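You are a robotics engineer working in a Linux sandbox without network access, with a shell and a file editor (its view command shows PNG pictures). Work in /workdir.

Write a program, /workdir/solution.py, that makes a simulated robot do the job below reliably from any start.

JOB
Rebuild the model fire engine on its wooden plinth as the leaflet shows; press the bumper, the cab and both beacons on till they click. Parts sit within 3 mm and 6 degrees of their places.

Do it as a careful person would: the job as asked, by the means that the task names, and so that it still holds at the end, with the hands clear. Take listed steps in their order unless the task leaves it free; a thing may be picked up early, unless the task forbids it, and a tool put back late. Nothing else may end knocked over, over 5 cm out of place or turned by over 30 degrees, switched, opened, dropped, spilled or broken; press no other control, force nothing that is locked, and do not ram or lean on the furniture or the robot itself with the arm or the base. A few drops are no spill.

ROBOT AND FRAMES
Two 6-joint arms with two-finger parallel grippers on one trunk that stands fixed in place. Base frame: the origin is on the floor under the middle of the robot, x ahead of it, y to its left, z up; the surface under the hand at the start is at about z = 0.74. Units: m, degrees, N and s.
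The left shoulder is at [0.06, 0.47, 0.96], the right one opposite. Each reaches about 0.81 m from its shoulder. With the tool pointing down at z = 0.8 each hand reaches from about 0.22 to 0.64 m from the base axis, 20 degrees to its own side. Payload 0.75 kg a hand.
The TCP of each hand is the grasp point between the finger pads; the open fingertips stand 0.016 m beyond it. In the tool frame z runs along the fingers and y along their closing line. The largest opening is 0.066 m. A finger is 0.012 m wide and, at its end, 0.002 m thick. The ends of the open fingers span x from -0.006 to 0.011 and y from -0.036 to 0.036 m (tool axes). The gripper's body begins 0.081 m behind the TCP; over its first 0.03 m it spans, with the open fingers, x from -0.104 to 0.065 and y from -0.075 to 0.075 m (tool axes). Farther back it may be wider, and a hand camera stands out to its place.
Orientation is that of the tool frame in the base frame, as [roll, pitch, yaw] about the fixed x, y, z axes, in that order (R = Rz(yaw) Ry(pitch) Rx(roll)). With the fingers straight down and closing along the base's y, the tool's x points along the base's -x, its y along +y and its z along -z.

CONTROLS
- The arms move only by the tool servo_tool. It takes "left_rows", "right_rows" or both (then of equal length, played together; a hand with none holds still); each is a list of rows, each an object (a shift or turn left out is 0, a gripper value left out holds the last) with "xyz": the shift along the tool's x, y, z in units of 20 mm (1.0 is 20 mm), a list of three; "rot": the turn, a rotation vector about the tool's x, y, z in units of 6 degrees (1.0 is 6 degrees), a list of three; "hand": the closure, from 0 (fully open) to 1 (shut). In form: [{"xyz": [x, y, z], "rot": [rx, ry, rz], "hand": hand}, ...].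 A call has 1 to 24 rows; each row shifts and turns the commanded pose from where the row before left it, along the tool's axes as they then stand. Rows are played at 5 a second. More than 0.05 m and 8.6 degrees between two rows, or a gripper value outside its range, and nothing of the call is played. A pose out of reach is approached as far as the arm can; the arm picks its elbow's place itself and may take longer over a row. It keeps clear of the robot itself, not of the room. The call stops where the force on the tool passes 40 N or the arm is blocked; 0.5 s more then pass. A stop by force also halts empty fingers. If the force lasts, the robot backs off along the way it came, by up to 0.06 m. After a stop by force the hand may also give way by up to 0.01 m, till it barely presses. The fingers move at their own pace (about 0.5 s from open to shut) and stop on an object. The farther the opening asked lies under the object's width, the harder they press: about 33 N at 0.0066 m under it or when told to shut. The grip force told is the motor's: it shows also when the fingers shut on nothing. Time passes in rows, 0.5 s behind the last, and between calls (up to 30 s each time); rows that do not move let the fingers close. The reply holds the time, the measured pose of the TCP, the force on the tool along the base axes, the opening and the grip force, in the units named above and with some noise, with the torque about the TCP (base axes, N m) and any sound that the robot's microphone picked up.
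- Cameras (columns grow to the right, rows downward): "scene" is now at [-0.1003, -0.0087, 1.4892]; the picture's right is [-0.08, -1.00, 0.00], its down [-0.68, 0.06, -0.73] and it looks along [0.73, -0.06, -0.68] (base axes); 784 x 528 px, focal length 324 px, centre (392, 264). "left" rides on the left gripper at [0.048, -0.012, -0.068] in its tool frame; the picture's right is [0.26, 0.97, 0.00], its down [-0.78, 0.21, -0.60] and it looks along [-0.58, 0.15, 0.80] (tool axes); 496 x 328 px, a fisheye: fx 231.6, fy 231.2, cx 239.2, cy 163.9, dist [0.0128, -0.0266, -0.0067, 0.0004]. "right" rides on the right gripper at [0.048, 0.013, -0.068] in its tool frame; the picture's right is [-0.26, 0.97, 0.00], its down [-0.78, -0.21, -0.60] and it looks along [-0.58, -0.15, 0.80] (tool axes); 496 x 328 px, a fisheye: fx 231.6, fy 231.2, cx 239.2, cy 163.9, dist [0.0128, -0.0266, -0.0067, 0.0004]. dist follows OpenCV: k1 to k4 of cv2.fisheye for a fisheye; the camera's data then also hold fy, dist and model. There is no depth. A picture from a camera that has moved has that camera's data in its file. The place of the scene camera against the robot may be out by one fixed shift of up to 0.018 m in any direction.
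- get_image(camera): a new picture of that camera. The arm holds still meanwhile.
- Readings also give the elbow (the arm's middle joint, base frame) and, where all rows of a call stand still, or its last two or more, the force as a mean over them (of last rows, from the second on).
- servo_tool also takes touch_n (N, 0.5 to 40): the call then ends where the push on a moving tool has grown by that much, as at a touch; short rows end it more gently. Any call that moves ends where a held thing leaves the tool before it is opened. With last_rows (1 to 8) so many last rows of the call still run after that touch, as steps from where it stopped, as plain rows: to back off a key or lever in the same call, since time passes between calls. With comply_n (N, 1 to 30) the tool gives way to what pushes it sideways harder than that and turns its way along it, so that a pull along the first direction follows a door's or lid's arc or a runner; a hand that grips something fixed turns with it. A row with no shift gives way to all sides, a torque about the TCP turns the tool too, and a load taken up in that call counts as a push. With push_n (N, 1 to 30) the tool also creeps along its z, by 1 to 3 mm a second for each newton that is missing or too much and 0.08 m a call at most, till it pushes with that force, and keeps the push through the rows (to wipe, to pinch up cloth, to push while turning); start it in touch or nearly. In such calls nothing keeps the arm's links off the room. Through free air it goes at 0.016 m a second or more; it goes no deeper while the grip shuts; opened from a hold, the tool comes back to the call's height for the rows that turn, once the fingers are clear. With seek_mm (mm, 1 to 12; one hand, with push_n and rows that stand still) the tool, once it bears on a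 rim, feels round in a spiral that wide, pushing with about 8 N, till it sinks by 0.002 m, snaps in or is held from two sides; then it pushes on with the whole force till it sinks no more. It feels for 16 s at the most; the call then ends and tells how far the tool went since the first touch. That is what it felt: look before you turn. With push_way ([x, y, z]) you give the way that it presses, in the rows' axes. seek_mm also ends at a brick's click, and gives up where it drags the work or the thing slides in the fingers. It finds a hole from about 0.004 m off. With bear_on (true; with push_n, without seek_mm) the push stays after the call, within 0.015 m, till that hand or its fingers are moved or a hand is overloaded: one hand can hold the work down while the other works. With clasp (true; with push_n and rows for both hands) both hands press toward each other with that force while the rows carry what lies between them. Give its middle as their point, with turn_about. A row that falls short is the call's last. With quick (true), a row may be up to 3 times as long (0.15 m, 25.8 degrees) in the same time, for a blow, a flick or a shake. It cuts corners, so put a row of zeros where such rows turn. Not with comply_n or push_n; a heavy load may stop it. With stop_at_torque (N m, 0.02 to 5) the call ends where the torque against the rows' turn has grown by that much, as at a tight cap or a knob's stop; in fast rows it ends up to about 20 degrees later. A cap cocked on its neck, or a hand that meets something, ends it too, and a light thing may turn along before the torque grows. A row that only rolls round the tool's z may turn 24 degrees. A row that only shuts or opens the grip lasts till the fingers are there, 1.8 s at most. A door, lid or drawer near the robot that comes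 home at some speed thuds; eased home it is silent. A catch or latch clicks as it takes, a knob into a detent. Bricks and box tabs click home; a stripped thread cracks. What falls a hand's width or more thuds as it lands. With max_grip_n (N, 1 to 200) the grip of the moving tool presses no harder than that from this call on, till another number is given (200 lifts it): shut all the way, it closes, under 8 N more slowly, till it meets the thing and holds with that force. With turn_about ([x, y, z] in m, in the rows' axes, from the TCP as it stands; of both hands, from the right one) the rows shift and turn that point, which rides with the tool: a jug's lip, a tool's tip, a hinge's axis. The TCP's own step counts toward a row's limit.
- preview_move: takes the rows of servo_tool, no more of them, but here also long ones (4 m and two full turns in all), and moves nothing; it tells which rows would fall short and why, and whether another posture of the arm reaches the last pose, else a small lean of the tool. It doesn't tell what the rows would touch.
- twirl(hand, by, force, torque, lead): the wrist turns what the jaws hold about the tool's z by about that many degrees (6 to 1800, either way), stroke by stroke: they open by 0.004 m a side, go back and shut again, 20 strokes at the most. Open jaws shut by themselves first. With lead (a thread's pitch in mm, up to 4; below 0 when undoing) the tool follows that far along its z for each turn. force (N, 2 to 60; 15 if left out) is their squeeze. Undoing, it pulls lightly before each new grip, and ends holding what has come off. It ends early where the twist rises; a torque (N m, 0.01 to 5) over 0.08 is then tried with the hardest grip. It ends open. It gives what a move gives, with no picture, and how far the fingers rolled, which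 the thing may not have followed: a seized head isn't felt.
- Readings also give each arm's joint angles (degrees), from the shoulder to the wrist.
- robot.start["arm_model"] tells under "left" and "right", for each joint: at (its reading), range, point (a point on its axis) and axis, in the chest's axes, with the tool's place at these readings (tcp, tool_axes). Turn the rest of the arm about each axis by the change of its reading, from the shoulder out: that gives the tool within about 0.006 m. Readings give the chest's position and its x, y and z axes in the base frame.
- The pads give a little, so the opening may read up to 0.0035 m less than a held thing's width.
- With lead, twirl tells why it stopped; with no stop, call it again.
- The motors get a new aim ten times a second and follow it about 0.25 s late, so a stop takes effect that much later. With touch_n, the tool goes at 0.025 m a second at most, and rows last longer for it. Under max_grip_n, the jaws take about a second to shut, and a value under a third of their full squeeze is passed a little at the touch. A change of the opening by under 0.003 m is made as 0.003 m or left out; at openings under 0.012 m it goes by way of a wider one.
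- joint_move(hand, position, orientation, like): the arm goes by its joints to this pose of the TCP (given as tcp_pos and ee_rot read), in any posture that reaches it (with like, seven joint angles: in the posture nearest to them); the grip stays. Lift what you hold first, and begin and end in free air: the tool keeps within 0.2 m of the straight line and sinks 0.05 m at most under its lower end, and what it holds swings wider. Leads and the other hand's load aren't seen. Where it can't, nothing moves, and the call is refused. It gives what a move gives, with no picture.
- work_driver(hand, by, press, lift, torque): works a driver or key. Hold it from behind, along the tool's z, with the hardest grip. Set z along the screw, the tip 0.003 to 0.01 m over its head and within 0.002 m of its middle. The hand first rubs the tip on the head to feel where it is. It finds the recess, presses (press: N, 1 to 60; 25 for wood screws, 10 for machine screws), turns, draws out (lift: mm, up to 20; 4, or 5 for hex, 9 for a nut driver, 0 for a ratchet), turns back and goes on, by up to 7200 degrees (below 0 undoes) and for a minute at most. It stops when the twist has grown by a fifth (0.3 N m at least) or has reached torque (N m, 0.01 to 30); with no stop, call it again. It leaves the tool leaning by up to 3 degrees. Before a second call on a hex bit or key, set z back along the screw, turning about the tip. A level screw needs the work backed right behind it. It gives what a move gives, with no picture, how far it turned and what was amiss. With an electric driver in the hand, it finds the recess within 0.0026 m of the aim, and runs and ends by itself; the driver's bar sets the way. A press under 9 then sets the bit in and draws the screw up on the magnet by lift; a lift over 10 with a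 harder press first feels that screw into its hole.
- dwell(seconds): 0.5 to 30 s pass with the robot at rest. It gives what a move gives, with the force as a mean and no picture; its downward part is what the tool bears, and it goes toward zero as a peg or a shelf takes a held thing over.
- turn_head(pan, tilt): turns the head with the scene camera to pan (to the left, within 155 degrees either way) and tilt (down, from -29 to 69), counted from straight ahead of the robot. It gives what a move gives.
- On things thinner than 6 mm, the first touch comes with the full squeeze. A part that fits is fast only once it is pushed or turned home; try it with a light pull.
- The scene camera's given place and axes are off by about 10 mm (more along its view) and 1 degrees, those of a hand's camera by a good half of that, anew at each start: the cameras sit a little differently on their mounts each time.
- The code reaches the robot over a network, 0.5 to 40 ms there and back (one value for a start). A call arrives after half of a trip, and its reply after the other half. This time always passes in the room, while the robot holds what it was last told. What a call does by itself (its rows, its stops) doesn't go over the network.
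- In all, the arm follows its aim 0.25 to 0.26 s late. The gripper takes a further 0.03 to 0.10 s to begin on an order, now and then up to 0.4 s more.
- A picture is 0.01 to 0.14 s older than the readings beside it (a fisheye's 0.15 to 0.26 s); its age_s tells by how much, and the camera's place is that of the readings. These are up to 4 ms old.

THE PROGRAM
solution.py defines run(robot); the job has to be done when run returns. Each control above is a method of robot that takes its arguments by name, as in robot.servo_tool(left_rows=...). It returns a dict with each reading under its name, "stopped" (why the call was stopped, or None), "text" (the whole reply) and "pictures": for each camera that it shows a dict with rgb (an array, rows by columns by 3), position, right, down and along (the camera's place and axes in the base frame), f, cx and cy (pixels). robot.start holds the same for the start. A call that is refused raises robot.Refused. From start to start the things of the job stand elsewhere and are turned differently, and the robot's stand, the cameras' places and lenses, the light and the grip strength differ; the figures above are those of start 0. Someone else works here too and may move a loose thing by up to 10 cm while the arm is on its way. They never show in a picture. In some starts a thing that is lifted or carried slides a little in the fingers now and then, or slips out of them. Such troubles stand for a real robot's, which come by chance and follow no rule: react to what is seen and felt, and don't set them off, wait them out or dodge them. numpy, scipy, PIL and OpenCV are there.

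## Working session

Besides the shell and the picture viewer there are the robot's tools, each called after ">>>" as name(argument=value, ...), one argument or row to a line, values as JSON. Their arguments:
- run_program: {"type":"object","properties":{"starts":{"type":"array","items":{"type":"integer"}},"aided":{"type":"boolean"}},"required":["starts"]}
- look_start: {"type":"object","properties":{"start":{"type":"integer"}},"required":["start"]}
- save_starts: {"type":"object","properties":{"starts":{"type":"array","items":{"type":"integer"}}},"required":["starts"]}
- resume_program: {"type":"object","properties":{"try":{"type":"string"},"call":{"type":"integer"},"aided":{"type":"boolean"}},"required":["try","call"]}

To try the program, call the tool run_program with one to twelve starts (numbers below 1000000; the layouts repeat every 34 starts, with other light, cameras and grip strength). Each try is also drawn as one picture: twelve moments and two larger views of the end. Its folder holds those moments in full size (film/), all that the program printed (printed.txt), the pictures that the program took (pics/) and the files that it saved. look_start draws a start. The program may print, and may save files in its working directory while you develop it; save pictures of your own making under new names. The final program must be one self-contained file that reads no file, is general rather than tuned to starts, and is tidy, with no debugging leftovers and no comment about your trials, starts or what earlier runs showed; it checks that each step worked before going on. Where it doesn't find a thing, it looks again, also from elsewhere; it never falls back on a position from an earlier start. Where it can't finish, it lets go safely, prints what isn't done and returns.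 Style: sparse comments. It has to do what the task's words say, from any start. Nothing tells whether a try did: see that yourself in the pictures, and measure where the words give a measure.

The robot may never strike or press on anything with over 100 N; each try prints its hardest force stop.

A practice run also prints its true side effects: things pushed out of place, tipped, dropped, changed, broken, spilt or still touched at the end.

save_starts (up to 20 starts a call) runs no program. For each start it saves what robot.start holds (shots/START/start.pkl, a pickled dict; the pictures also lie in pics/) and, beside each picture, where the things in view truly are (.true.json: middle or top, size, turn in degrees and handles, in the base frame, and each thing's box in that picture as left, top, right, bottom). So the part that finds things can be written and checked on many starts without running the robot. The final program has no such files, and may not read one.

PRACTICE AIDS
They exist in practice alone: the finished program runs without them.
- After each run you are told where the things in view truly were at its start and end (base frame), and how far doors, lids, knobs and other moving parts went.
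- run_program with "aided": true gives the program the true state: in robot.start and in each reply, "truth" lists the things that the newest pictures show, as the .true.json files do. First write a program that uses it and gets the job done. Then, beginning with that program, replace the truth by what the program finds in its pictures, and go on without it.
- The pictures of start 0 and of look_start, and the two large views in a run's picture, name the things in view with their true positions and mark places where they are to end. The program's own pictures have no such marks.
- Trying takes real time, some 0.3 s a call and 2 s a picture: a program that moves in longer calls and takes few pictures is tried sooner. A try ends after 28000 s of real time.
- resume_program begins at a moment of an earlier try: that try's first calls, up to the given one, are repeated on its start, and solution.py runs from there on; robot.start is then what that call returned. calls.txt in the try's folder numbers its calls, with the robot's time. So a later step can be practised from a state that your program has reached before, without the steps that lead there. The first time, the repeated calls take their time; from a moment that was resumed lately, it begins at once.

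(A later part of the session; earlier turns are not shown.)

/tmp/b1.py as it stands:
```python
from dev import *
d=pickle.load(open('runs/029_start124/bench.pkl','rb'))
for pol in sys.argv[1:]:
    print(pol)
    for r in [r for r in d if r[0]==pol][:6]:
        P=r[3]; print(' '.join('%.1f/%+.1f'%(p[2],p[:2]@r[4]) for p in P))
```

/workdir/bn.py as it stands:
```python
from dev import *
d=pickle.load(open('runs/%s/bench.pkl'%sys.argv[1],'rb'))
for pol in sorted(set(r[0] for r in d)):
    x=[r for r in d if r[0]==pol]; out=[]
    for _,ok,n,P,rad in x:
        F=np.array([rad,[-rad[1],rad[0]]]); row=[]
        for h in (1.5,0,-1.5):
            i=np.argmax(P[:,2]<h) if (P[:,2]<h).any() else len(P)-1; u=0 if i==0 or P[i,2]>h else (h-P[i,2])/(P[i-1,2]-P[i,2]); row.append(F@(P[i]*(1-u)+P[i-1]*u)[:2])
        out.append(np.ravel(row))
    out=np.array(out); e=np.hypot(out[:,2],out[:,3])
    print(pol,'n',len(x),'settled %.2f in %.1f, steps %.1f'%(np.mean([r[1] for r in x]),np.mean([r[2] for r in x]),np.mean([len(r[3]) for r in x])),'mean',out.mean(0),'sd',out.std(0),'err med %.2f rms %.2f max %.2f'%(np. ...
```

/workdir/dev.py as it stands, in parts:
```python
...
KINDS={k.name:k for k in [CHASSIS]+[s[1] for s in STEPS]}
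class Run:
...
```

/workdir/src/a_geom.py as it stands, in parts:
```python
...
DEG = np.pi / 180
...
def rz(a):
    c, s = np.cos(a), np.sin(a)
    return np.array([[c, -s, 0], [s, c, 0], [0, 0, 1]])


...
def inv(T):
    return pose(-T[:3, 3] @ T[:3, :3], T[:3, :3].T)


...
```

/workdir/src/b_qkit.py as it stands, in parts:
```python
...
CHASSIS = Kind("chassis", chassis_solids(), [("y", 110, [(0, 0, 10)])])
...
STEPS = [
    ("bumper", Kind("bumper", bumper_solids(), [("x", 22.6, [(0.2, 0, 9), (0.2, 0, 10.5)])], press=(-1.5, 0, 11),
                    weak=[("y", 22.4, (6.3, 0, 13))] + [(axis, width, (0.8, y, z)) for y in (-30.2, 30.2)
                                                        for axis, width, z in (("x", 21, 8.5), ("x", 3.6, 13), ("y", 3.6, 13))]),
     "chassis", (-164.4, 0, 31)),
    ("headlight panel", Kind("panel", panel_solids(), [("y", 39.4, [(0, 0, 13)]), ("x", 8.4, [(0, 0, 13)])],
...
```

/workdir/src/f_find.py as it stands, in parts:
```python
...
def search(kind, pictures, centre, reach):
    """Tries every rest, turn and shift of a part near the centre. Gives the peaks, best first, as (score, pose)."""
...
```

>>> resume_program(
  try="023_start124",
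  call=305,
  aided=false,
)

```text
start 124: the program ran to its end; ended at 1180 s after 1008 calls; force stops 0; side effects: none; picture: runs/030_start124/film.png
truly, at the start (base frame, m): fire engine chassis middle [0.495, -0.054, 0.784], turned -89.0 degrees; headlight panel middle [0.501, 0.283, 0.757], turned 137.0 degrees; brass bell middle [0.627, 0.247, 0.748], turned -48.0 degrees; siren middle [0.485, 0.171, 0.758], turned -73.0 degrees; cab interior middle [0.334, 0.357, 0.765], turned -51.0 degrees; engine cover middle [0.305, 0.208, 0.761], turned -106.0 degrees; tool locker middle [0.662, -0.337, 0.747], turned 59.0 degrees; yellow ladder middle [0.486, -0.371, 0.755], turned -58.0 degrees; boom cradle middle [0.387, -0.351, 0.767], turned -70.0 degrees; boom turret middle [0.357, -0.294, 0.764], turned -52.0 degrees; main boom middle [0.369, -0.046, 0.758], turned 88.0 degrees; basket boom middle [0.315, -0.07, 0.754], turned -88.0 degrees; rescue basket middle [0.367, -0.413, 0.76], turned 27.0 degrees; front bumper middle [0.506, 0.209, 0.756], turned -93.0 degrees; fire engine cab middle [0.583, 0.344, 0.778], turned 66.0 degrees; amber beacon middle [0.366, 0.194, 0.755], turned -38.0 degrees
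truly, at the end (base frame, m): fire engine chassis middle [0.495, -0.054, 0.784], turned -89.0 degrees; headlight panel middle [0.494, 0.104, 0.8], turned -89.0 degrees; brass bell middle [0.627, 0.247, 0.748], turned -48.0 degrees; siren middle [0.464, 0.109, 0.8], turned -88.0 degrees; cab interior middle [0.334, 0.357, 0.765], turned -51.0 degrees; engine cover middle [0.305, 0.207, 0.761], turned -106.0 degrees; tool locker middle [0.662, -0.337, 0.747], turned 59.0 degrees; yellow ladder middle [0.486, -0.371, 0.755], turned -58.0 degrees; boom cradle middle [0.387, -0.351, 0.767], turned -70.0 degrees; boom turret middle [0.357, -0.294, 0.764], turned -52.0 degrees; main boom middle [0.369, -0.046, 0.758], turned 88.0 degrees; basket boom middle [0.315, -0.07, 0.754], turned -88.0 degrees; rescue basket middle [0.367, -0.413, 0.76], turned 27.0 degrees; front bumper middle [0.494, 0.11, 0.788], turned -89.0 degrees; fire engine cab middle [0.583, 0.344, 0.778], turned 66.0 degrees; amber beacon middle [0.366, 0.194, 0.755], turned -38.0 degrees
built 3 calls 1313 pictures 0 troubles []
```

```bash
cd /workdir && ./py bn.py 030_start124; sed -i 's/029_start124/030_start124/' /tmp/b1.py; ./py /tmp/b1.py 0K 1K 0A
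```

```text
0A n 10 settled 0.90 in 7.2, steps 3.9 mean [ 0.25  0.06  0.14  0.   -0.01 -0.28] sd [0.28 0.53 0.61 0.52 0.74 0.57] err med 0.74 rms 0.81 max 1.38
0K n 10 settled 0.90 in 7.6, steps 3.8 mean [ 0.49  0.07  0.28  0.1  -0.07  0.07] sd [0.45 0.16 0.67 0.2  0.72 0.26] err med 0.38 rms 0.76 max 1.85
0L n 10 settled 0.90 in 9.2, steps 5.2 mean [ 0.53 -0.07  0.04 -0.01 -0.37  0.01] sd [0.42 0.2  0.33 0.31 0.47 0.52] err med 0.34 rms 0.45 max 0.73
1A n 10 settled 0.80 in 9.4, steps 3.6 mean [ 0.03  0.02  0.29 -0.11  0.43 -0.2 ] sd [0.42 0.17 0.48 0.36 0.41 0.61] err med 0.58 rms 0.68 max 1.15
1K n 10 settled 1.00 in 6.5, steps 3.7 mean [ 0.23 -0.    0.14 -0.14 -0.29 -0.01] sd [0.35 0.47 0.46 0.45 0.44 0.5 ] err med 0.51 rms 0.67 max 1.40
1L n 10 settled 0.80 in 8.2, steps 4.9 mean [ 0.27 -0.08 -0.04 -0.03 -0.39  0.14] sd [0.4  0.56 0.36 0.26 0.59 0.41] err med 0.43 rms 0.45 max 0.68
2A n 10 settled 0.90 in 9.2, steps 4.4 mean [ 0.27 -0.35  0.48 -0.26  0.34 -0.03] sd [0.41 0.41 0.4  0.43 0.38 0.36] err med 0.85 rms 0.80 max 1.09
2K n 10 settled 0.90 in 7.3, steps 3.6 mean [ 0.23 -0.18  0.02 -0.14 -0.47 -0.07] sd [0.32 0.29 0.4  0.29 0.61 0.28] err med 0.52 rms 0.51 max 0.75
2L n 10 settled 1.00 in 6.5, steps 5.1 mean [ 0.28 -0.09 -0.16 -0.28 -0.06 -0.05] sd [0.34 0.12 0.46 0.51 0.67 0.24] err med 0.65 rms 0.75 max 1.54
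0K
1.1/+0.2 1.8/+2.3 -1.1/+1.5 -1.7/+0.2
2.5/+0.4 -1.2/-0.6 -1.3/+0.9 -3.1/-0.3
0.8/+0.3 1.0/-0.6 -3.6/-1.8
3.0/+0.7 0.9/+0.1 -0.1/+0.1 -2.9/-0.5
1.5/+0.4 -1.5/-0.4 -0.7/+0.9 -1.8/+0.2
2.6/-0.1 2.5/+2.3 -1.0/-1.0 -4.2/-1.6
1K
2.7/+0.3 2.6/-0.2 -5.0/-0.1
0.6/+0.3 1.2/+0.9 -0.9/+1.3 -2.6/-1.5
1.5/-0.1 1.0/-0.2 -0.3/+0.2 -1.7/+0.5
2.4/+0.4 0.1/+1.2 -0.1/-0.7 -3.9/-1.1
2.1/+0.1 2.0/+0.0 -4.3/-1.9
1.9/+0.5 0.8/-0.3 0.2/-0.1 -0.1/+0.3 -2.3/-0.5
0A
1.9/+0.2 2.2/+0.1 2.2/+0.1 -2.8/+0.6
2.6/+0.1 1.7/+0.1 -0.8/-1.1 -2.8/-1.5
1.4/+0.0 0.2/-1.0 -1.6/-0.6
1.6/-0.3 1.9/-0.1 1.0/-0.3 -1.6/+0.9 -4.9/-0.8
2.5/+0.0 1.1/+0.3 0.1/+0.8 -1.3/+0.6 -5.4/-0.9
1.8/-0.2 1.2/+1.0 -3.4/-2.5
```

```bash
cd /workdir && awk '/PLAN bell/{f=1} f{print}' runs/023_start124/notes.txt | grep -v 'down [0-9-]' | cut -c1-190 | head -60
```

```text
[305] PLAN bell left cost 1.9 width 11.6 opening 32.0 [207.43 299.72   0.35] -> [102.62 163.22  41.98] True [ 0.24 -0.09 -0.97]
[308]    look left 55 False -0.20 0.10 -0.40 -0.00 0.00 -0.00
[308]    locate 55 -0.59 0.01 0.00 0.00 -0.00 -0.04 share 0.72 TRUTH [-0.  -0.4 -0.1] yaw -28 tilt 0/0
[308]    likeness 1.41
[315]    locate 56 0.47 0.32 0.00 -0.00 0.00 0.01 share 0.65 TRUTH [-0.5 -0.7 -0.1] yaw -28 tilt 0/0
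[324]    gripped 11.2 23.5
[326]    held 57 -0.02 0.06 0.00 0.00 0.00 -0.00 0.88
[327]    astray 0.22 0.08 -0.41 -0.07 0.02 0.32 [ 0.21  0.06 -0.41]
[330]    follow 7 match 0.44/0.44 share 0.80/0.79
[330]    in hand 58 0.05 0.01 -0.09 0.00 -0.01 -0.00 width 11.2 TRUTH [-0.1 -0.5  0.7] yaw -25 tilt 1/0
[330]    watch chassis 0.15 0.18 -0.00 -0.00 -0.00 -0.01 0.67
[330]    watch carrier 0.03 0.13 0.01 -0.00 -0.00 -0.04 0.64
[336]    follow 7 match 0.23/0.23 share 0.46/0.38
[336]    in hand 59 0.03 0.02 -0.15 0.00 0.03 -0.00 width 11.2 TRUTH [-0.2 -0.1 -0.2] yaw -25 tilt 1/0
[336]    watch chassis 0.09 -0.06 0.00 -0.00 -0.00 0.02 0.66
[336]    watch carrier -0.00 0.00 0.00 0.00 0.00 -0.09 0.61
[343]    settle True 7 [-0.25  0.1   1.7 ] -> [-0.09 -0.04  0.05] [-0.27  0.12  0.42] trim [ 0.1   0.02 -0.26  0.02  0.35 -0.18]
[352]    follow 7 match 0.18/0.17 share 0.43/0.41
[352]    in hand 60 -0.12 0.01 -0.16 0.00 0.05 -0.00 width 11.2 TRUTH [-0.4 -0.1  0.1] yaw -25 tilt 0/0
[352]    watch chassis 0.01 -0.19 0.00 0.01 -0.00 0.01 0.63
[352]    watch carrier 0.01 0.02 0.00 0.00 0.00 -0.05 0.59
[368]    settle False 6 [-0.74 -0.73 -4.24] -> [-0.54  0.94 -1.59] [0.24 0.22 0.18] trim [ 0.12  0.2  -0.39 -0.06  0.42 -0.14]
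[370]    follow 0 match 0.25/0.25 share 0.53/0.53
[370]    in hand 61 0.01 0.01 -0.00 0.00 0.00 0.00 width 11.2 TRUTH [-0.3  0.4 -0.3] yaw -24 tilt 1/0
[370]    watch chassis -0.05 -0.05 0.01 0.02 -0.01 0.00 0.64
[370]    watch carrier -0.02 0.10 0.00 -0.00 0.00 -0.05 0.61
[380]    settle False 10 [-0.42  0.82  0.67] -> [ 0.15 -0.67  0.81] [-0.33 -0.36 -0.08] trim [ 0.11 -0.27  0.43 -0.06 -0.67 -0.08]
[393]    follow 3 match 0.30/0.13 share 0.38/0.24
[393]    in hand 62 -1.93 -0.00 -0.90 -0.00 -0.00 0.00 width 11.2 TRUTH [-1.7 -0.2 -0.9] yaw -24 tilt 9/0
[393]    watch chassis -0.01 0.07 0.00 0.00 -0.00 0.00 0.66
[393]    watch carrier -0.02 -0.03 0.00 0.00 0.00 -0.03 0.62
[404]    follow 0 match 0.29/0.29 share 0.35/0.35
[404]    in hand 63 0.00 -0.00 0.00 -0.00 -0.00 0.00 width 11.2 TRUTH [-1.1 -0.2 -1.3] yaw -24 tilt 9/0
[404]    watch chassis 0.03 -0.03 -0.00 -0.00 -0.00 0.01 0.65
[404]    watch carrier -0.00 -0.04 0.00 0.00 -0.00 -0.01 0.63
[414]    settle False 10 [0.78 0.15 3.37] -> [-1.31  0.65 -1.11] [0.01 0.17 0.06] trim [ 0.12 -0.18 -0.09 -0.06  0.24 -0.13]
[426]    follow 0 match 0.21/0.21 share 0.41/0.41
[426]    in hand 64 -0.01 0.00 -0.00 0.00 0.00 -0.00 width 11.2 TRUTH [-1.6 -0.3 -0.7] yaw -25 tilt 9/0
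[426]    watch chassis 0.07 -0.09 -0.00 -0.00 -0.00 0.02 0.66
[426]    watch carrier -0.07 -0.03 0.00 0.00 0.00 -0.03 0.59
[442]    follow 1 match 0.34/0.14 share 0.23/0.17
[442]    in hand 65 2.42 0.00 9.06 0.00 -0.00 0.00 width 11.2 TRUTH [-1.7 -0.7  8.8] yaw -23 tilt 9/0
[442]    watch chassis 0.07 -0.06 0.00 0.01 -0.00 0.01 0.67
[442]    watch carrier -0.07 0.11 0.00 0.00 -0.00 -0.02 0.63
[460]    SITS bell 66 0.01 -0.01 0.87 0.02 0.00 0.00 lead 0.03 there -0.82
[463]    SITS bell 67 0.02 -0.01 0.88 0.02 0.04 0.00 lead 0.92 there -0.81
[466]    SITS bell 68 -0.02 -0.04 0.72 0.07 -0.05 0.00 lead 0.15 there -0.73
[466]    RESULT bell 68 False TRUTH [-18.   21.5 -26.2] yaw -143 tilt 100/0
[466] TROUBLE bell the bell doesn't sit
[467] CKPT bell
[467] find 0 missing ['bell'] []
[470]    looked at [182. 180.  -3.]
[470] find 1 missing ['bell'] []
[474]    looked at [-22. 178.   5.]
[474] find 2 missing ['bell'] []
[478]    looked at [194. 244.  -3.]
[478] find 3 missing ['bell'] []
[482]    looked at [-84. 140.   5.]
[482] find 4 missing ['bell'] []
[486]    looked at [200. 304.  -3.]
```

```bash
cd /workdir && cat t10.py | head -30; ./py t10.py bell 023_124:57 023_124:58 023_124:59 023_124:61 023_124:62 023_124:65
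```

```text
# crops round a kind's estimated pose: t10.py kind run:n[:r] ...
from dev import *
ims=[]; H=int(os.environ.get('H',32)); runs={}
for a in sys.argv[2:]:
    d,n=a.split(':')[:2]; n=int(n); d=d.replace('_','_start'); r=runs[d]=runs.get(d) or Run(d); x=r.shots[n]; pic=r.pic(n,False); k=KINDS[sys.argv[1]]
    Ts=[T for kk,T in r.shots[n]['things'] if kk==k.name] or [T for m in r.shots if m>n for kk,T in r.shots[m]['things'] if kk==k.name]
    c=pic.project(apply(Ts[0],k.shape.middle)); sc=200//H
    im=r.show(n,sc,only=() if a.count(':')>1 else (k.name,)); c=(c*sc).astype(int); im=np.pad(im,((200,200),(200,200),(0,0)))
    ims.append(im[c[1]+200-H*sc:c[1]+200+H*sc,c[0]+200-H*sc:c[0]+200+H*sc])
ims+=[0*ims[0]]*(-len(ims)%4)
cv2.imwrite('v/a.png',np.vstack([np.hstack(ims[i:i+4]) for i in range(0,len(ims),4)])[:,:,::-1])
```

View /workdir/v/a.png

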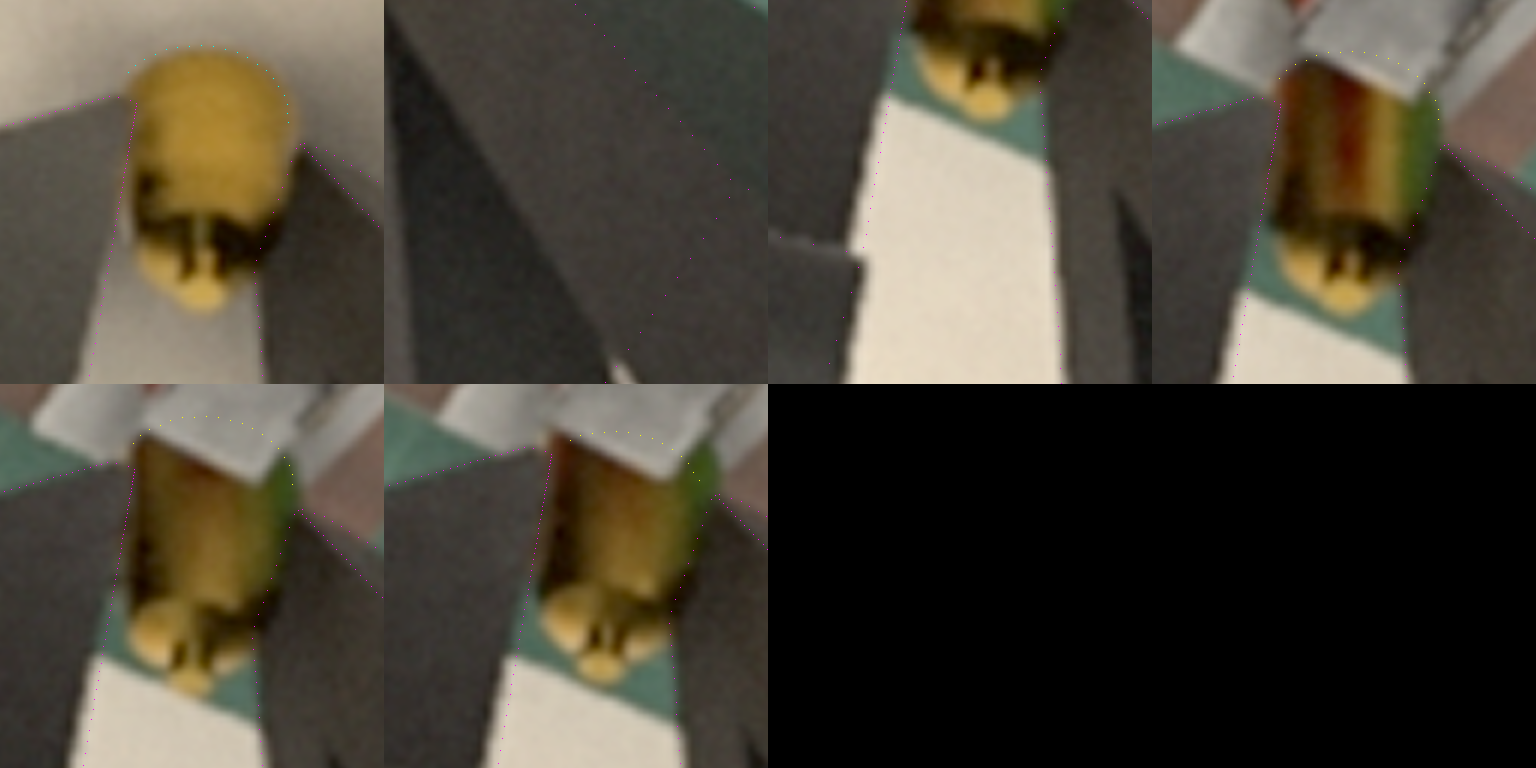

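```bash
cd /workdir && ./py pk.py 021 022 023 | cut -c1-150; cat src/e_fit.py; grep -h "in hand" runs/02[123]*/notes.txt | awk '{d=sqrt($5*$5+$7*$7); if (d>1.5||$9>3||$9<-3) print}' | cut -c1-140
```

```text
bumper           n 17 first ok 14 pecks [17, 3] err med 0.61 p90 1.52 fail at [[0.9, -0.2], [2.9, -1.2], [0.3, -0.5]]
headlight panel  n 17 first ok 15 pecks [17, 2] err med 1.06 p90 1.36 fail at [[-0.6, -1.8], [1.1, -0.1]]
siren            n 15 first ok 12 pecks [15, 3, 1, 1] err med 0.55 p90 1.12 fail at [[2.2, -1.5], [0.5, -0.7], [0.1, -0.2]]
bell             n 14 first ok 11 pecks [14, 3, 3, 3, 2, 2, 2, 1, 1, 1] err med 0.64 p90 1.67 fail at [[0.7, -0.4], [2.2, -1.4], [0.8, -1.0]]
interior         n 13 first ok 12 pecks [13, 1] err med 0.79 p90 1.12 fail at [[0.6, -0.8]]
cab              n 13 first ok 11 pecks [13, 2, 1, 1, 1] err med 0.86 p90 2.74 fail at [[2.8, -1.8], [2.2, -2.0]]
left beacon      n 13 first ok 12 pecks [13, 1] err med 0.77 p90 1.49 fail at [[1.4, 0.6]]
right beacon     n 13 first ok 12 pecks [13, 1] err med 0.61 p90 1.42 fail at [[-0.6, -0.0]]
engine cover     n 13 first ok 12 pecks [13, 1] err med 0.95 p90 1.69 fail at [[0.1, 0.2]]
cradle           n 13 first ok 10 pecks [13, 3, 1, 1, 1, 1, 1, 1] err med 0.68 p90 1.80 fail at [[2.0, -0.2], [1.9, 1.8], [0.3, -0.5]]
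ladder           n 13 first ok 13 pecks [13] err med 0.51 p90 0.80 fail at []
locker           n 13 first ok 11 pecks [13, 2, 1, 1] err med 0.71 p90 1.64 fail at [[-1.0, -0.3], [2.0, 1.0]]
turret           n 13 first ok 12 pecks [13, 1] err med 0.60 p90 1.24 fail at [[0.2, 1.1]]
main boom        n 13 first ok 12 pecks [13, 1] err med 0.50 p90 1.12 fail at [[2.5, 2.2]]
basket boom      n 13 first ok 12 pecks [13, 1, 1, 1, 1, 1, 1, 1, 1, 1, 1, 1, 1, 1] err med 0.53 p90 1.06 fail at [[1.1, 1.0]]
basket           n 13 first ok 11 pecks [13, 2, 1] err med 0.48 p90 1.42 fail at [[1.9, 0.2], [0.4, 0.1]]
[0.67 1.08 1.51 2.4 ]


# Fitting shapes to pictures

ALIKE = 10.0  # so many neighbouring edge points err together


def edge_hits(pic, points, tangents, reach):
    """The picture's edges across these outline points.

    Gives which points show, how a point's motion moves it across its edge (px per mm),
    and the offsets and strengths of the three best edges near each.
    """
    moved = pic.project(points[:, None] + np.concatenate([np.zeros((len(points), 1, 3)), 0.01 * tangents[:, None],
                                                          np.tile(0.01 * np.eye(3), (len(points), 1, 1))], 1))
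    uv, along = moved[:, 0], unit(moved[:, 1] - moved[:, 0])
    across = along[:, ::-1] * [1, -1]
    slope = ((moved[:, 2:] - uv[:, None]) * across[:, None]).sum(2) * 100
    steps = np.arange(-reach - 1, reach + 1.1, 0.5)
    line = uv[:, None] + steps[:, None] * across[:, None]
    profile = sum(sample(pic.smooth, line + k * along[:, None]) for k in (-1.2, 0, 1.2)) / 3
    rise = np.linalg.norm(profile[:, 2:] - profile[:, :-2], axis=2)
    a, b, c = rise[:, :-2], rise[:, 1:-1], rise[:, 2:]
    peak = (b > a) & (b >= c) & pic.shows(line[:, 2:-2])
    strength = peak * np.clip((b - 1.5) / (12 + 0.08 * profile[:, 2:-2].mean(2)), 0, 1) ** 0.7
    place = steps[2:-2] + 0.25 * (a - c) / np.minimum(a - 2 * b + c, -1e-6) * peak
    best = np.argsort(-strength / (1 + (place / reach) ** 2), axis=1)[:, :3]
    return pic.shows(uv), slope, np.take_along_axis(place, best, 1), np.take_along_axis(strength, best, 1)


def solve_edges(J, places, strengths, prior, pull, scales):
    """The step that lays outline points on edges, its information, and each point's support."""
    x, i = np.zeros(J.shape[1]), np.arange(len(J))
    for scale in scales:
        r = places - (J @ x)[:, None]
        w = strengths / (1 + (r / scale) ** 2) ** 2
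        k = w.argmax(1)
        info = J.T @ (J * w[i, k, None])
        x = np.linalg.solve(info + prior, J.T @ (w[i, k] * places[i, k]) + prior @ pull)
    return x, info, (np.minimum(2 * strengths, 1) * np.exp(-(places - (J @ x)[:, None]) ** 2)).max(1)


def fit_shape(shape, T, views, prior, reaches=(4, 3, 2), anchor=None, most=260):
    """The pose near T at which the shape's outline lies on the pictures' edges.

    Each view is (picture, the shape's place on the thing that is fitted, what may hide it). The prior
    holds the pose to the anchor. Gives the pose, its information and the share of the outline that is met.
    """
    anchor = T if anchor is None else anchor
    info, share = np.zeros((6, 6)), 0.0
    for reach in reaches:
        rows = []
        for pic, place, screens in views:
            at, eye = T @ place, pic.T[:3, 3]
            edges = shape.outline(apply(np.linalg.inv(at), eye), most)[0]
            edges = edges[pic.shows(pic.project(apply(at, edges[:, :3])))]
            for screen, S in screens:
                edges = edges[~screen.hides(apply(inv(S), eye), apply(inv(S) @ at, edges[:, :3]))]
            if len(edges) >= 4:
                points = apply(at, edges[:, :3])
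                _, slope, places, strengths = edge_hits(pic, points, edges[:, 3:6] @ at[:3, :3].T, reach)
                rows.append((np.c_[slope, np.cross(points - T[:3, 3], slope)], places, strengths))
        if not rows:
            break
        J, places, strengths = (np.vstack(column) for column in zip(*rows))
        step, info, support = solve_edges(J, places, strengths, ALIKE * prior, offset(anchor, T),
                                          np.geomspace(0.6 * reach, max(0.6, 0.25 * reach), 5))
        T, share = nudge(T, step), float(support.mean())
    return T, info / ALIKE, share
[156]    in hand 41 0.31 -0.03 1.99 -0.09 -0.00 0.08 width 21.7 TRUTH [ 0.3 -0.1 -0.6] yaw 0 tilt 1/0
[426]    in hand 62 2.21 0.06 -3.63 0.06 0.05 0.05 width 11.5 TRUTH [ 0.5 -0.2 -2.6] yaw 106 tilt 2/0
[1049]    in hand 115 0.52 0.12 1.90 -0.01 3.21 -0.20 width 13.8 TRUTH [-0.4 -0.3 -0. ] yaw 180 tilt 4/4
[356]    in hand 71 0.89 -0.00 2.19 -0.03 0.00 -0.03 width 6.9 TRUTH [-0.1 -2.2  0.2] yaw 0 tilt 2/0
[178]    in hand 45 0.09 0.03 2.38 0.09 -0.07 0.11 width 21.8 TRUTH [-0.4  0.4  0.7] yaw -0 tilt 1/0
[1139]    in hand 136 -0.22 -0.01 1.61 -0.00 -0.02 -0.05 width 15.3 TRUTH [-0.3  0.4  0.6] yaw 1 tilt 1/0
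[495]    in hand 82 -1.88 -0.01 0.83 0.05 -2.50 0.08 width 57.3 TRUTH [-0.4  0.  -1.3] yaw 0 tilt 3/2
[881]    in hand 107 -1.44 -0.00 -0.61 -0.00 0.70 0.00 width 10.9 TRUTH [ 0.2 -0.4  0.7] yaw -10 tilt 2/1
[393]    in hand 62 -1.93 -0.00 -0.90 -0.00 -0.00 0.00 width 11.2 TRUTH [-1.7 -0.2 -0.9] yaw -24 tilt 9/0
[442]    in hand 65 2.42 0.00 9.06 0.00 -0.00 0.00 width 11.2 TRUTH [-1.7 -0.7  8.8] yaw -23 tilt 9/0
[1026]    in hand 118 -0.31 0.00 3.50 -0.06 -0.01 0.17 width 13.8 TRUTH [-0.   1.   1.6] yaw -1 tilt 1/0
[1087]    in hand 124 0.26 0.02 1.75 0.08 -0.90 0.08 width 15.4 TRUTH [ 0.3  0.4 -0.7] yaw -0 tilt 0/1
```

```bash
cd /workdir && cat dev.py | head -70; cat > /tmp/s1.py <<'EOF'
from dev import *
import re
for f in sorted(glob.glob('runs/02[123]*/notes.txt')):
    on=False; r=None; out=[]
    for l in open(f):
        if 'PLAN' in l:
            on='PLAN siren' in l
            if on: out.append('w'+re.search(r'width (\S+)',l)[1])
        m=re.search(r'(locate|in hand) (\d+) .*TRUTH \[([^\]]*)\] yaw (\S+)',l)
        if on and m:
            r=r or Run(f.split('/')[1]); n=int(m[2]); nxt=r.shots[n]
            T=[T for k,T in nxt['things'] if k=='siren'][0]
            if m[1]=='in hand': T=nxt['T']@inv(nxt['mount'])@nxt['load'][1]
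            out.append('%s%d %s'%(m[1][0],n,(np.array([float(v) for v in m[3].split()])@T[:3,:3]).round(1)))
    print(f[5:-10],' '.join(out[:6]))
t=json.load(open(glob.glob('shots/0/pics/*scene.true.json')[0])); print([x for x in (t if isinstance(t,list) else t['things']) if x['name']=='siren']); print(KINDS['siren'].shape.size,KINDS['siren'].shape.middle)
EOF
./py /tmp/s1.py
```

```text
import os
os.environ['OPENBLAS_NUM_THREADS']='1'
import glob,pickle,sys,time,json
from util import montage,lastrun,loadlog
def note(*a): pass
for f in sorted(glob.glob('/workdir/src/[a-w]_*.py')): exec(compile(open(f).read(),f,'exec'))
np.set_printoptions(suppress=True,linewidth=200,precision=2)
SHO={'left':np.array([60,470,960.]),'right':np.array([60,-470,960.])}
def readpose(r,h): return pose(1000*np.array(r[h+'_tcp_pos']),Rotation.from_euler('xyz',r[h+'_ee_rot'],degrees=True).as_matrix())
def fmt(x): return str(np.r_[x[:3],x[3:]/DEG].round(2))
KINDS={k.name:k for k in [CHASSIS]+[s[1] for s in STEPS]}
class Run:
    def __init__(s,d):
        s.d=d if os.path.isdir(d) else '/workdir/runs/'+d; D=pickle.load(open(s.d+'/log.pkl','rb')); s.log,s.extra=D['log'],D['extra']; s.shots={x['n']:x for x in D['shots']}
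        s.data={p['n']:(c,p) for _,_,r in s.log for c,p in (r.get('pictures') or {}).items()}
        s.files=sorted((f for f in glob.glob(s.d+'/pics/*.png') if '/000_' not in f),key=lambda f:int(os.path.basename(f).split('_')[0]))
    def pic(s,n,mask=True):
        c,p=s.data[n]; pic=Picture(dict(p,rgb=cv2.imread(s.files[n-1])[:,:,::-1].copy())); pic.n=n
        if n in s.shots:
            x=s.shots[n]; pic.T=x['T']; pic.opening=x['opening']; pic.side=c
            pic.mount=[y for y in s.shots.values() if y['side']==c][-1]['mount']
            if mask:
                a=Arm.__new__(Arm); a.mount=pic.mount; a.finger_margin=3; a.mask_fingers(pic)
        return pic
    def show(s,n,sc=2,only=None):
        from mfit import wire
        pic=s.pic(n,False); x=s.shots.get(n); im=cv2.resize((255*np.clip(pic.rgb/255*1.15,0,1)**.7).astype(np.uint8),None,fx=sc,fy=sc,interpolation=cv2.INTER_CUBIC)
        if not x or only==(): return im
        tool=pic.T@inv(pic.mount)
        for F in finger_poses(tool,x['opening']): im=wire(pic,FINGERTIP,F,sc,im=im,col=(255,0,255)) if np.linalg.det(F)>0 else wire(pic,Shape([(0,FINGER.solids[0][1]*[1,-1,1])]),F@np.diag([1,-1,1,1]),sc,im=im,col=(255,0,255))
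        pic=s.pic(n)
        for k,T in x['things']:
            if x['load'] and k==x['load'][0] or only and k not in only: continue
            if apply(inv(pic.T),T[:3,3])[2]>-50: im=wire(pic,KINDS[k].shape,T,sc,im=im)
        if x['load']: im=wire(pic,KINDS[x['load'][0]].shape,tool@x['load'][1],sc,im=im,col=(255,255,0))
        return im
def appraised(r,ns):
    pics=[r.pic(n) for n in ns]
    for side in ('left','right'):
        a=Arm.__new__(Arm); a.mats=[]; some=[p for p in pics if p.side==side]
        if some: a.appraise(*some)
    return pics
def scene_at(r,n,skip=()):
    sc=Scene(); sc.things.append(Thing(EASEL,r.extra['easel']))
    sc.things+=[Thing(KINDS[k].shape,T,KINDS[k]) for k,T in r.shots[n]['things'] if k not in skip]; return sc
021_start109 w13.7 l51 [ 2.1 -0.1  0.7] l52 [ 2.2 -0.2  0.7] i54 [ 1.  -0.3  1.5] i55 [ 0.9 -0.2  2. ] l56 [1.2 0.7 0.7]
021_start111 w14.5 l51 [ 1.4 -1.1  0.7] l52 [ 1.5 -1.1  0.7] i54 [ 0.7  0.  -0.2] i55 [-0.2 -0.2  0.1] i56 [0.3 0.6 0.5]
021_start114 w14.5 l55 [ 0.3 -0.6  0.9] l56 [ 0.3 -0.6  0.8] i58 [-0.2 -0.2  2.6] i59 [ 0.4 -0.   3. ]
021_start116 w14.5 l64 [1.2 0.3 0.7] l65 [1.2 0.3 0.7] i67 [-0.2 -1.   1. ] i68 [-0.1 -0.2  0.9]
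021_start117 
022_start102 w14.5 l55 [ 0.8 -0.3  0.7] l56 [ 0.8 -0.3  0.7] i58 [-0.3  0.4  0.1] i59 [ 0.2  0.3 -0.2]
022_start107 w11.6 l74 [0.1 0.6 0.7] l75 [0.1 0.6 0.7] i77 [ 0.6 -0.4  0.8] l78 [-0.1  0.1  0.7] w14.5
022_start117 w14.5 l58 [1.2 0.1 0.7] l59 [1.1 0.1 0.7] i61 [-0.  -0.8  1.9] i62 [ 0.5 -1.4  1.1]
022_start119 w14.5 l47 [1.4 0.4 0.7] l48 [1.4 0.4 0.7] i50 [-0.3 -0.2  0.5] i51 [-0.3 -0.1  0.6]
022_start121 w11.6 l52 [-1.1  0.6  0.7] l53 [-1.   0.6  0.7] i55 [-0.3  0.9  0.2] l56 [0.5 2.  0.7] w14.5
022_start122 w14.5 l47 [ 1.  -0.2  0.7] l48 [ 1.  -0.4  0.7] i50 [-0.3 -0.7  1. ] i51 [ 0.  -1.1  0.8]
023_start118 
023_start123 w14.5 l57 [0.4 1.3 0.7] l58 [0.5 1.  0.7] i60 [ 0.1  0.  -0.1] l61 [0.2 0.6 0.7] w14.5
023_start124 w14.5 l49 [ 1.2 -0.3  0.7] l50 [ 1.1 -0.2  0.7] i52 [-0.2  0.1  0.5] i53 [0.4 0.2 0.6]
023_start125 w14.5 l53 [ 1.  -0.7  0.8] l54 [ 1.  -0.6  0.8] i56 [-0.1  1.5  1.7] i57 [-0.3  2.1  1.4] i58 [-0.5  1.6  2.1]
023_start126 w14.5 l56 [-0.   0.1  0.7] l57 [0.  0.7 0.7] i59 [-0.1 -0.   1.1] i60 [ 0.1 -0.2  1.2]
023_start128 w14.5 l49 [0.7 0.2 0.8] l50 [0.7 0.1 0.8] i52 [ 0.2 -0.1  0.6] i53 [-0.1  0.1  1. ]
[{'name': 'siren', 'centre': [0.502, 0.249, 0.758], 'size': [0.015, 0.012, 0.019], 'yaw': -76.0, 'tilt': 0, 'foot_top_z': [0.748, 0.767], 'box': [282, 313, 288, 320]}]
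[15.1  11.6  19.04] [0.05 0.   9.47]
```

```bash
cd /workdir && H=25 ./py t10.py siren 021_109:52 021_109:52:r 021_111:52 021_111:52:r 022_119:48 022_119:48:r 023_125:54 023_125:54:r 022_121:53 022_121:53:r 023_124:50 023_124:50:r
```

```text
(no output)
```

View /workdir/v/a.png

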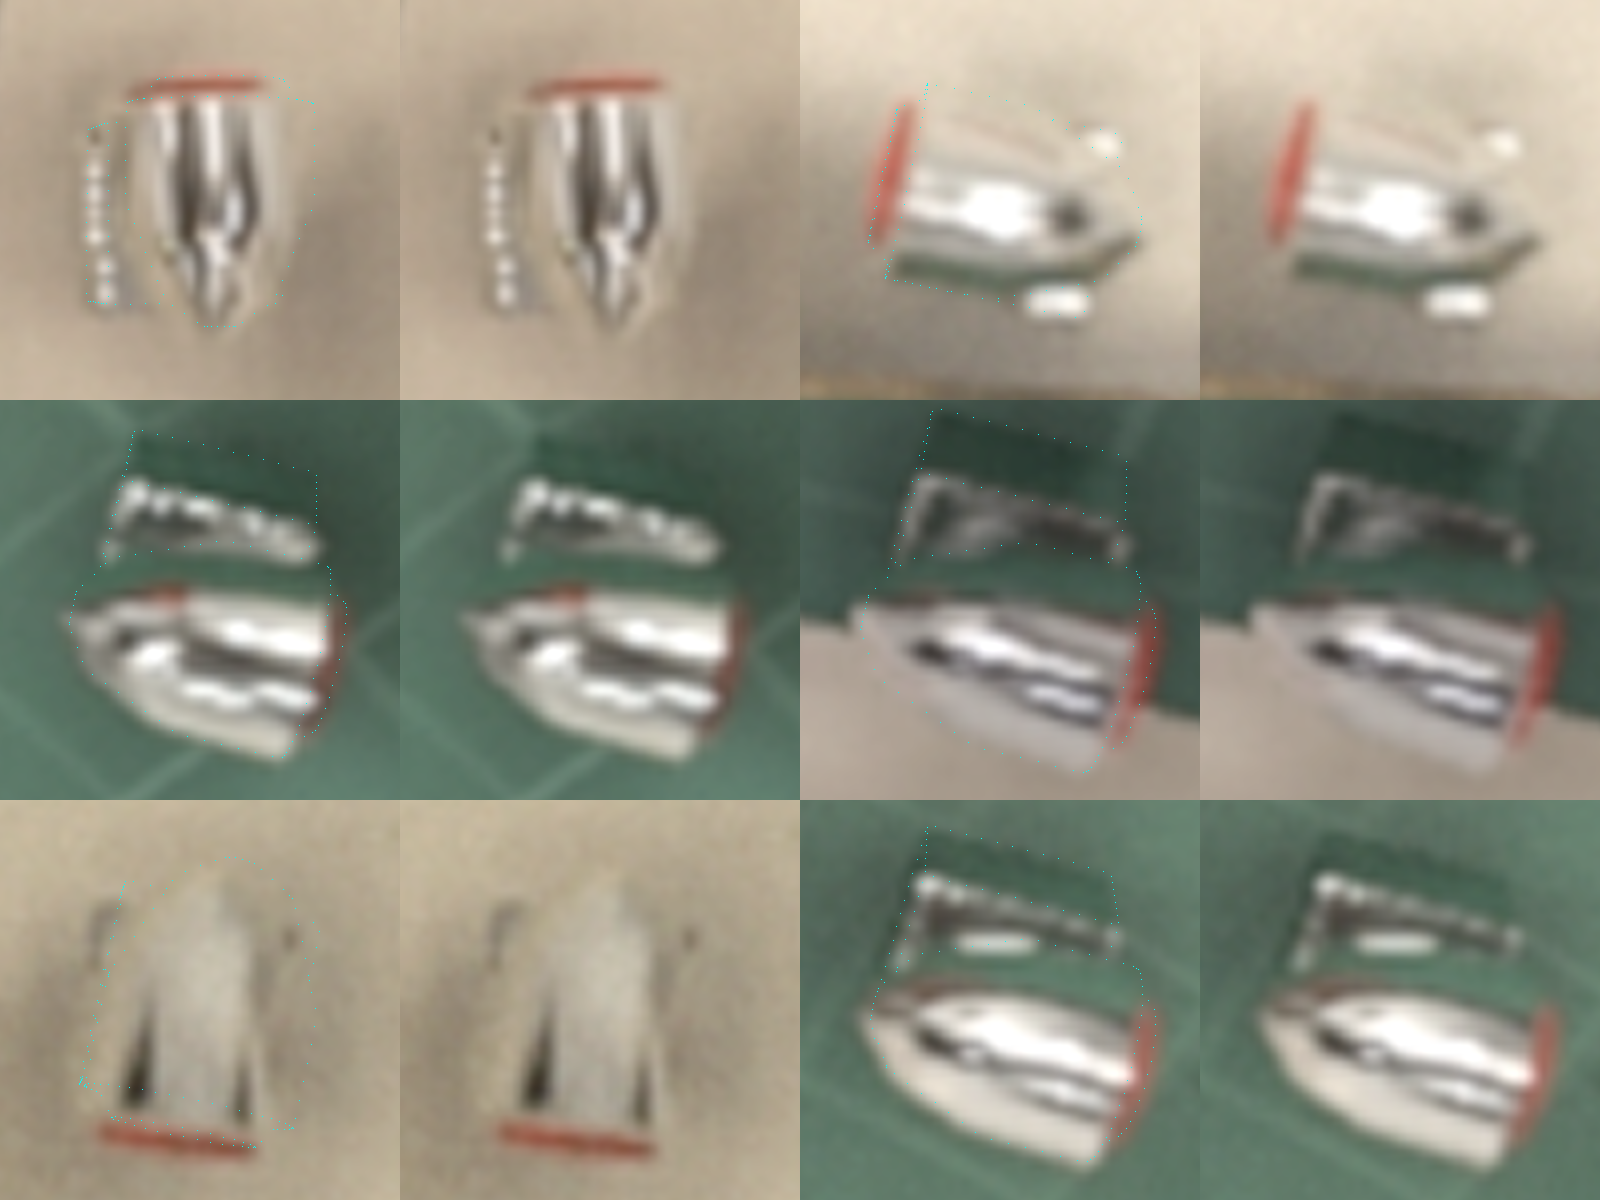

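```bash
cd /workdir && cat > /tmp/s2.py <<'EOF'
from dev import *
N={'bumper':'front bumper','headlight panel':'headlight panel','siren':'siren','bell':'brass bell','interior':'cab interior','cab':'fire engine cab','left beacon':'amber beacon','right beacon':'amber beacon','cradle':'boom cradle','engine cover':'engine cover','ladder':'yellow ladder','locker':'tool locker','turret':'boom turret','main boom':'main boom','basket boom':'basket boom','basket':'rescue basket','chassis':'fire engine chassis'}
K={s[0]:s[1] for s in STEPS}; K['chassis']=CHASSIS; res={}
for d in sorted(glob.glob('runs/0[12]*/log.pkl')):
    try: log=pickle.load(open(d,'rb'))['log']
    except Exception: continue
    tr={}; got={}
    for _,_,r in log:
        for t in r.get('truth') or []:
            tr[t['name']]=t
            for name,kind,car,at in STEPS:
                if N[name]==t['name'] and N[car] in tr:
                    c=tr[N[car]]; yaw=tr[N['chassis']]['yaw']
                    e=(np.array(t['centre'])-c['centre'])*1000@rz(yaw*DEG)-(np.array(at)+kind.shape.middle-K[car].shape.middle)
                    if np.abs(e).max()<2.6: got[name]=e
    for k,e in got.items(): res.setdefault(k,[]).append(e)
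for name,*_ in STEPS:
    e=np.array(res[name]); print('%-16s'%name,len(e),e.mean(0),e.std(0))
EOF
./py /tmp/s2.py
```

```text
bumper           43 [0.25 0.18 0.32] [0.25 0.98 0.3 ]
headlight panel  39 [ 0.46 -0.06 -0.1 ] [0.46 0.42 0.  ]
siren            38 [1.17 0.25 0.31] [0.47 0.56 0.32]
bell             29 [ 0.35 -0.2   0.38] [0.45 0.37 0.  ]
interior         28 [ 0.53 -0.02  0.1 ] [0.48 0.59 0.  ]
cab              28 [ 0.85 -0.07 -0.3 ] [0.49 0.59 0.  ]
left beacon      28 [0.02 0.16 0.55] [0.63 0.45 0.38]
right beacon     24 [-0.07 -0.15  0.55] [0.38 0.19 0.  ]
engine cover     28 [ 0.03  0.04 -0.22] [0.18 0.5  0.  ]
cradle           31 [-0.    0.   -0.03] [0.26 0.36 0.  ]
ladder           30 [-0.08 -0.03 -0.1 ] [0.34 0.41 0.  ]
locker           29 [-0.19  0.21  0.02] [0.4  0.56 0.  ]
turret           30 [-0.19  0.06 -0.7 ] [0.37 0.96 0.  ]
main boom        30 [-0.03  0.05 -0.21] [0.44 0.66 0.18]
basket boom      28 [-0.03 -0.02  0.  ] [0.37 0.46 0.  ]
basket           27 [-0.42  0.29  0.  ] [0.38 0.89 0.26]
```

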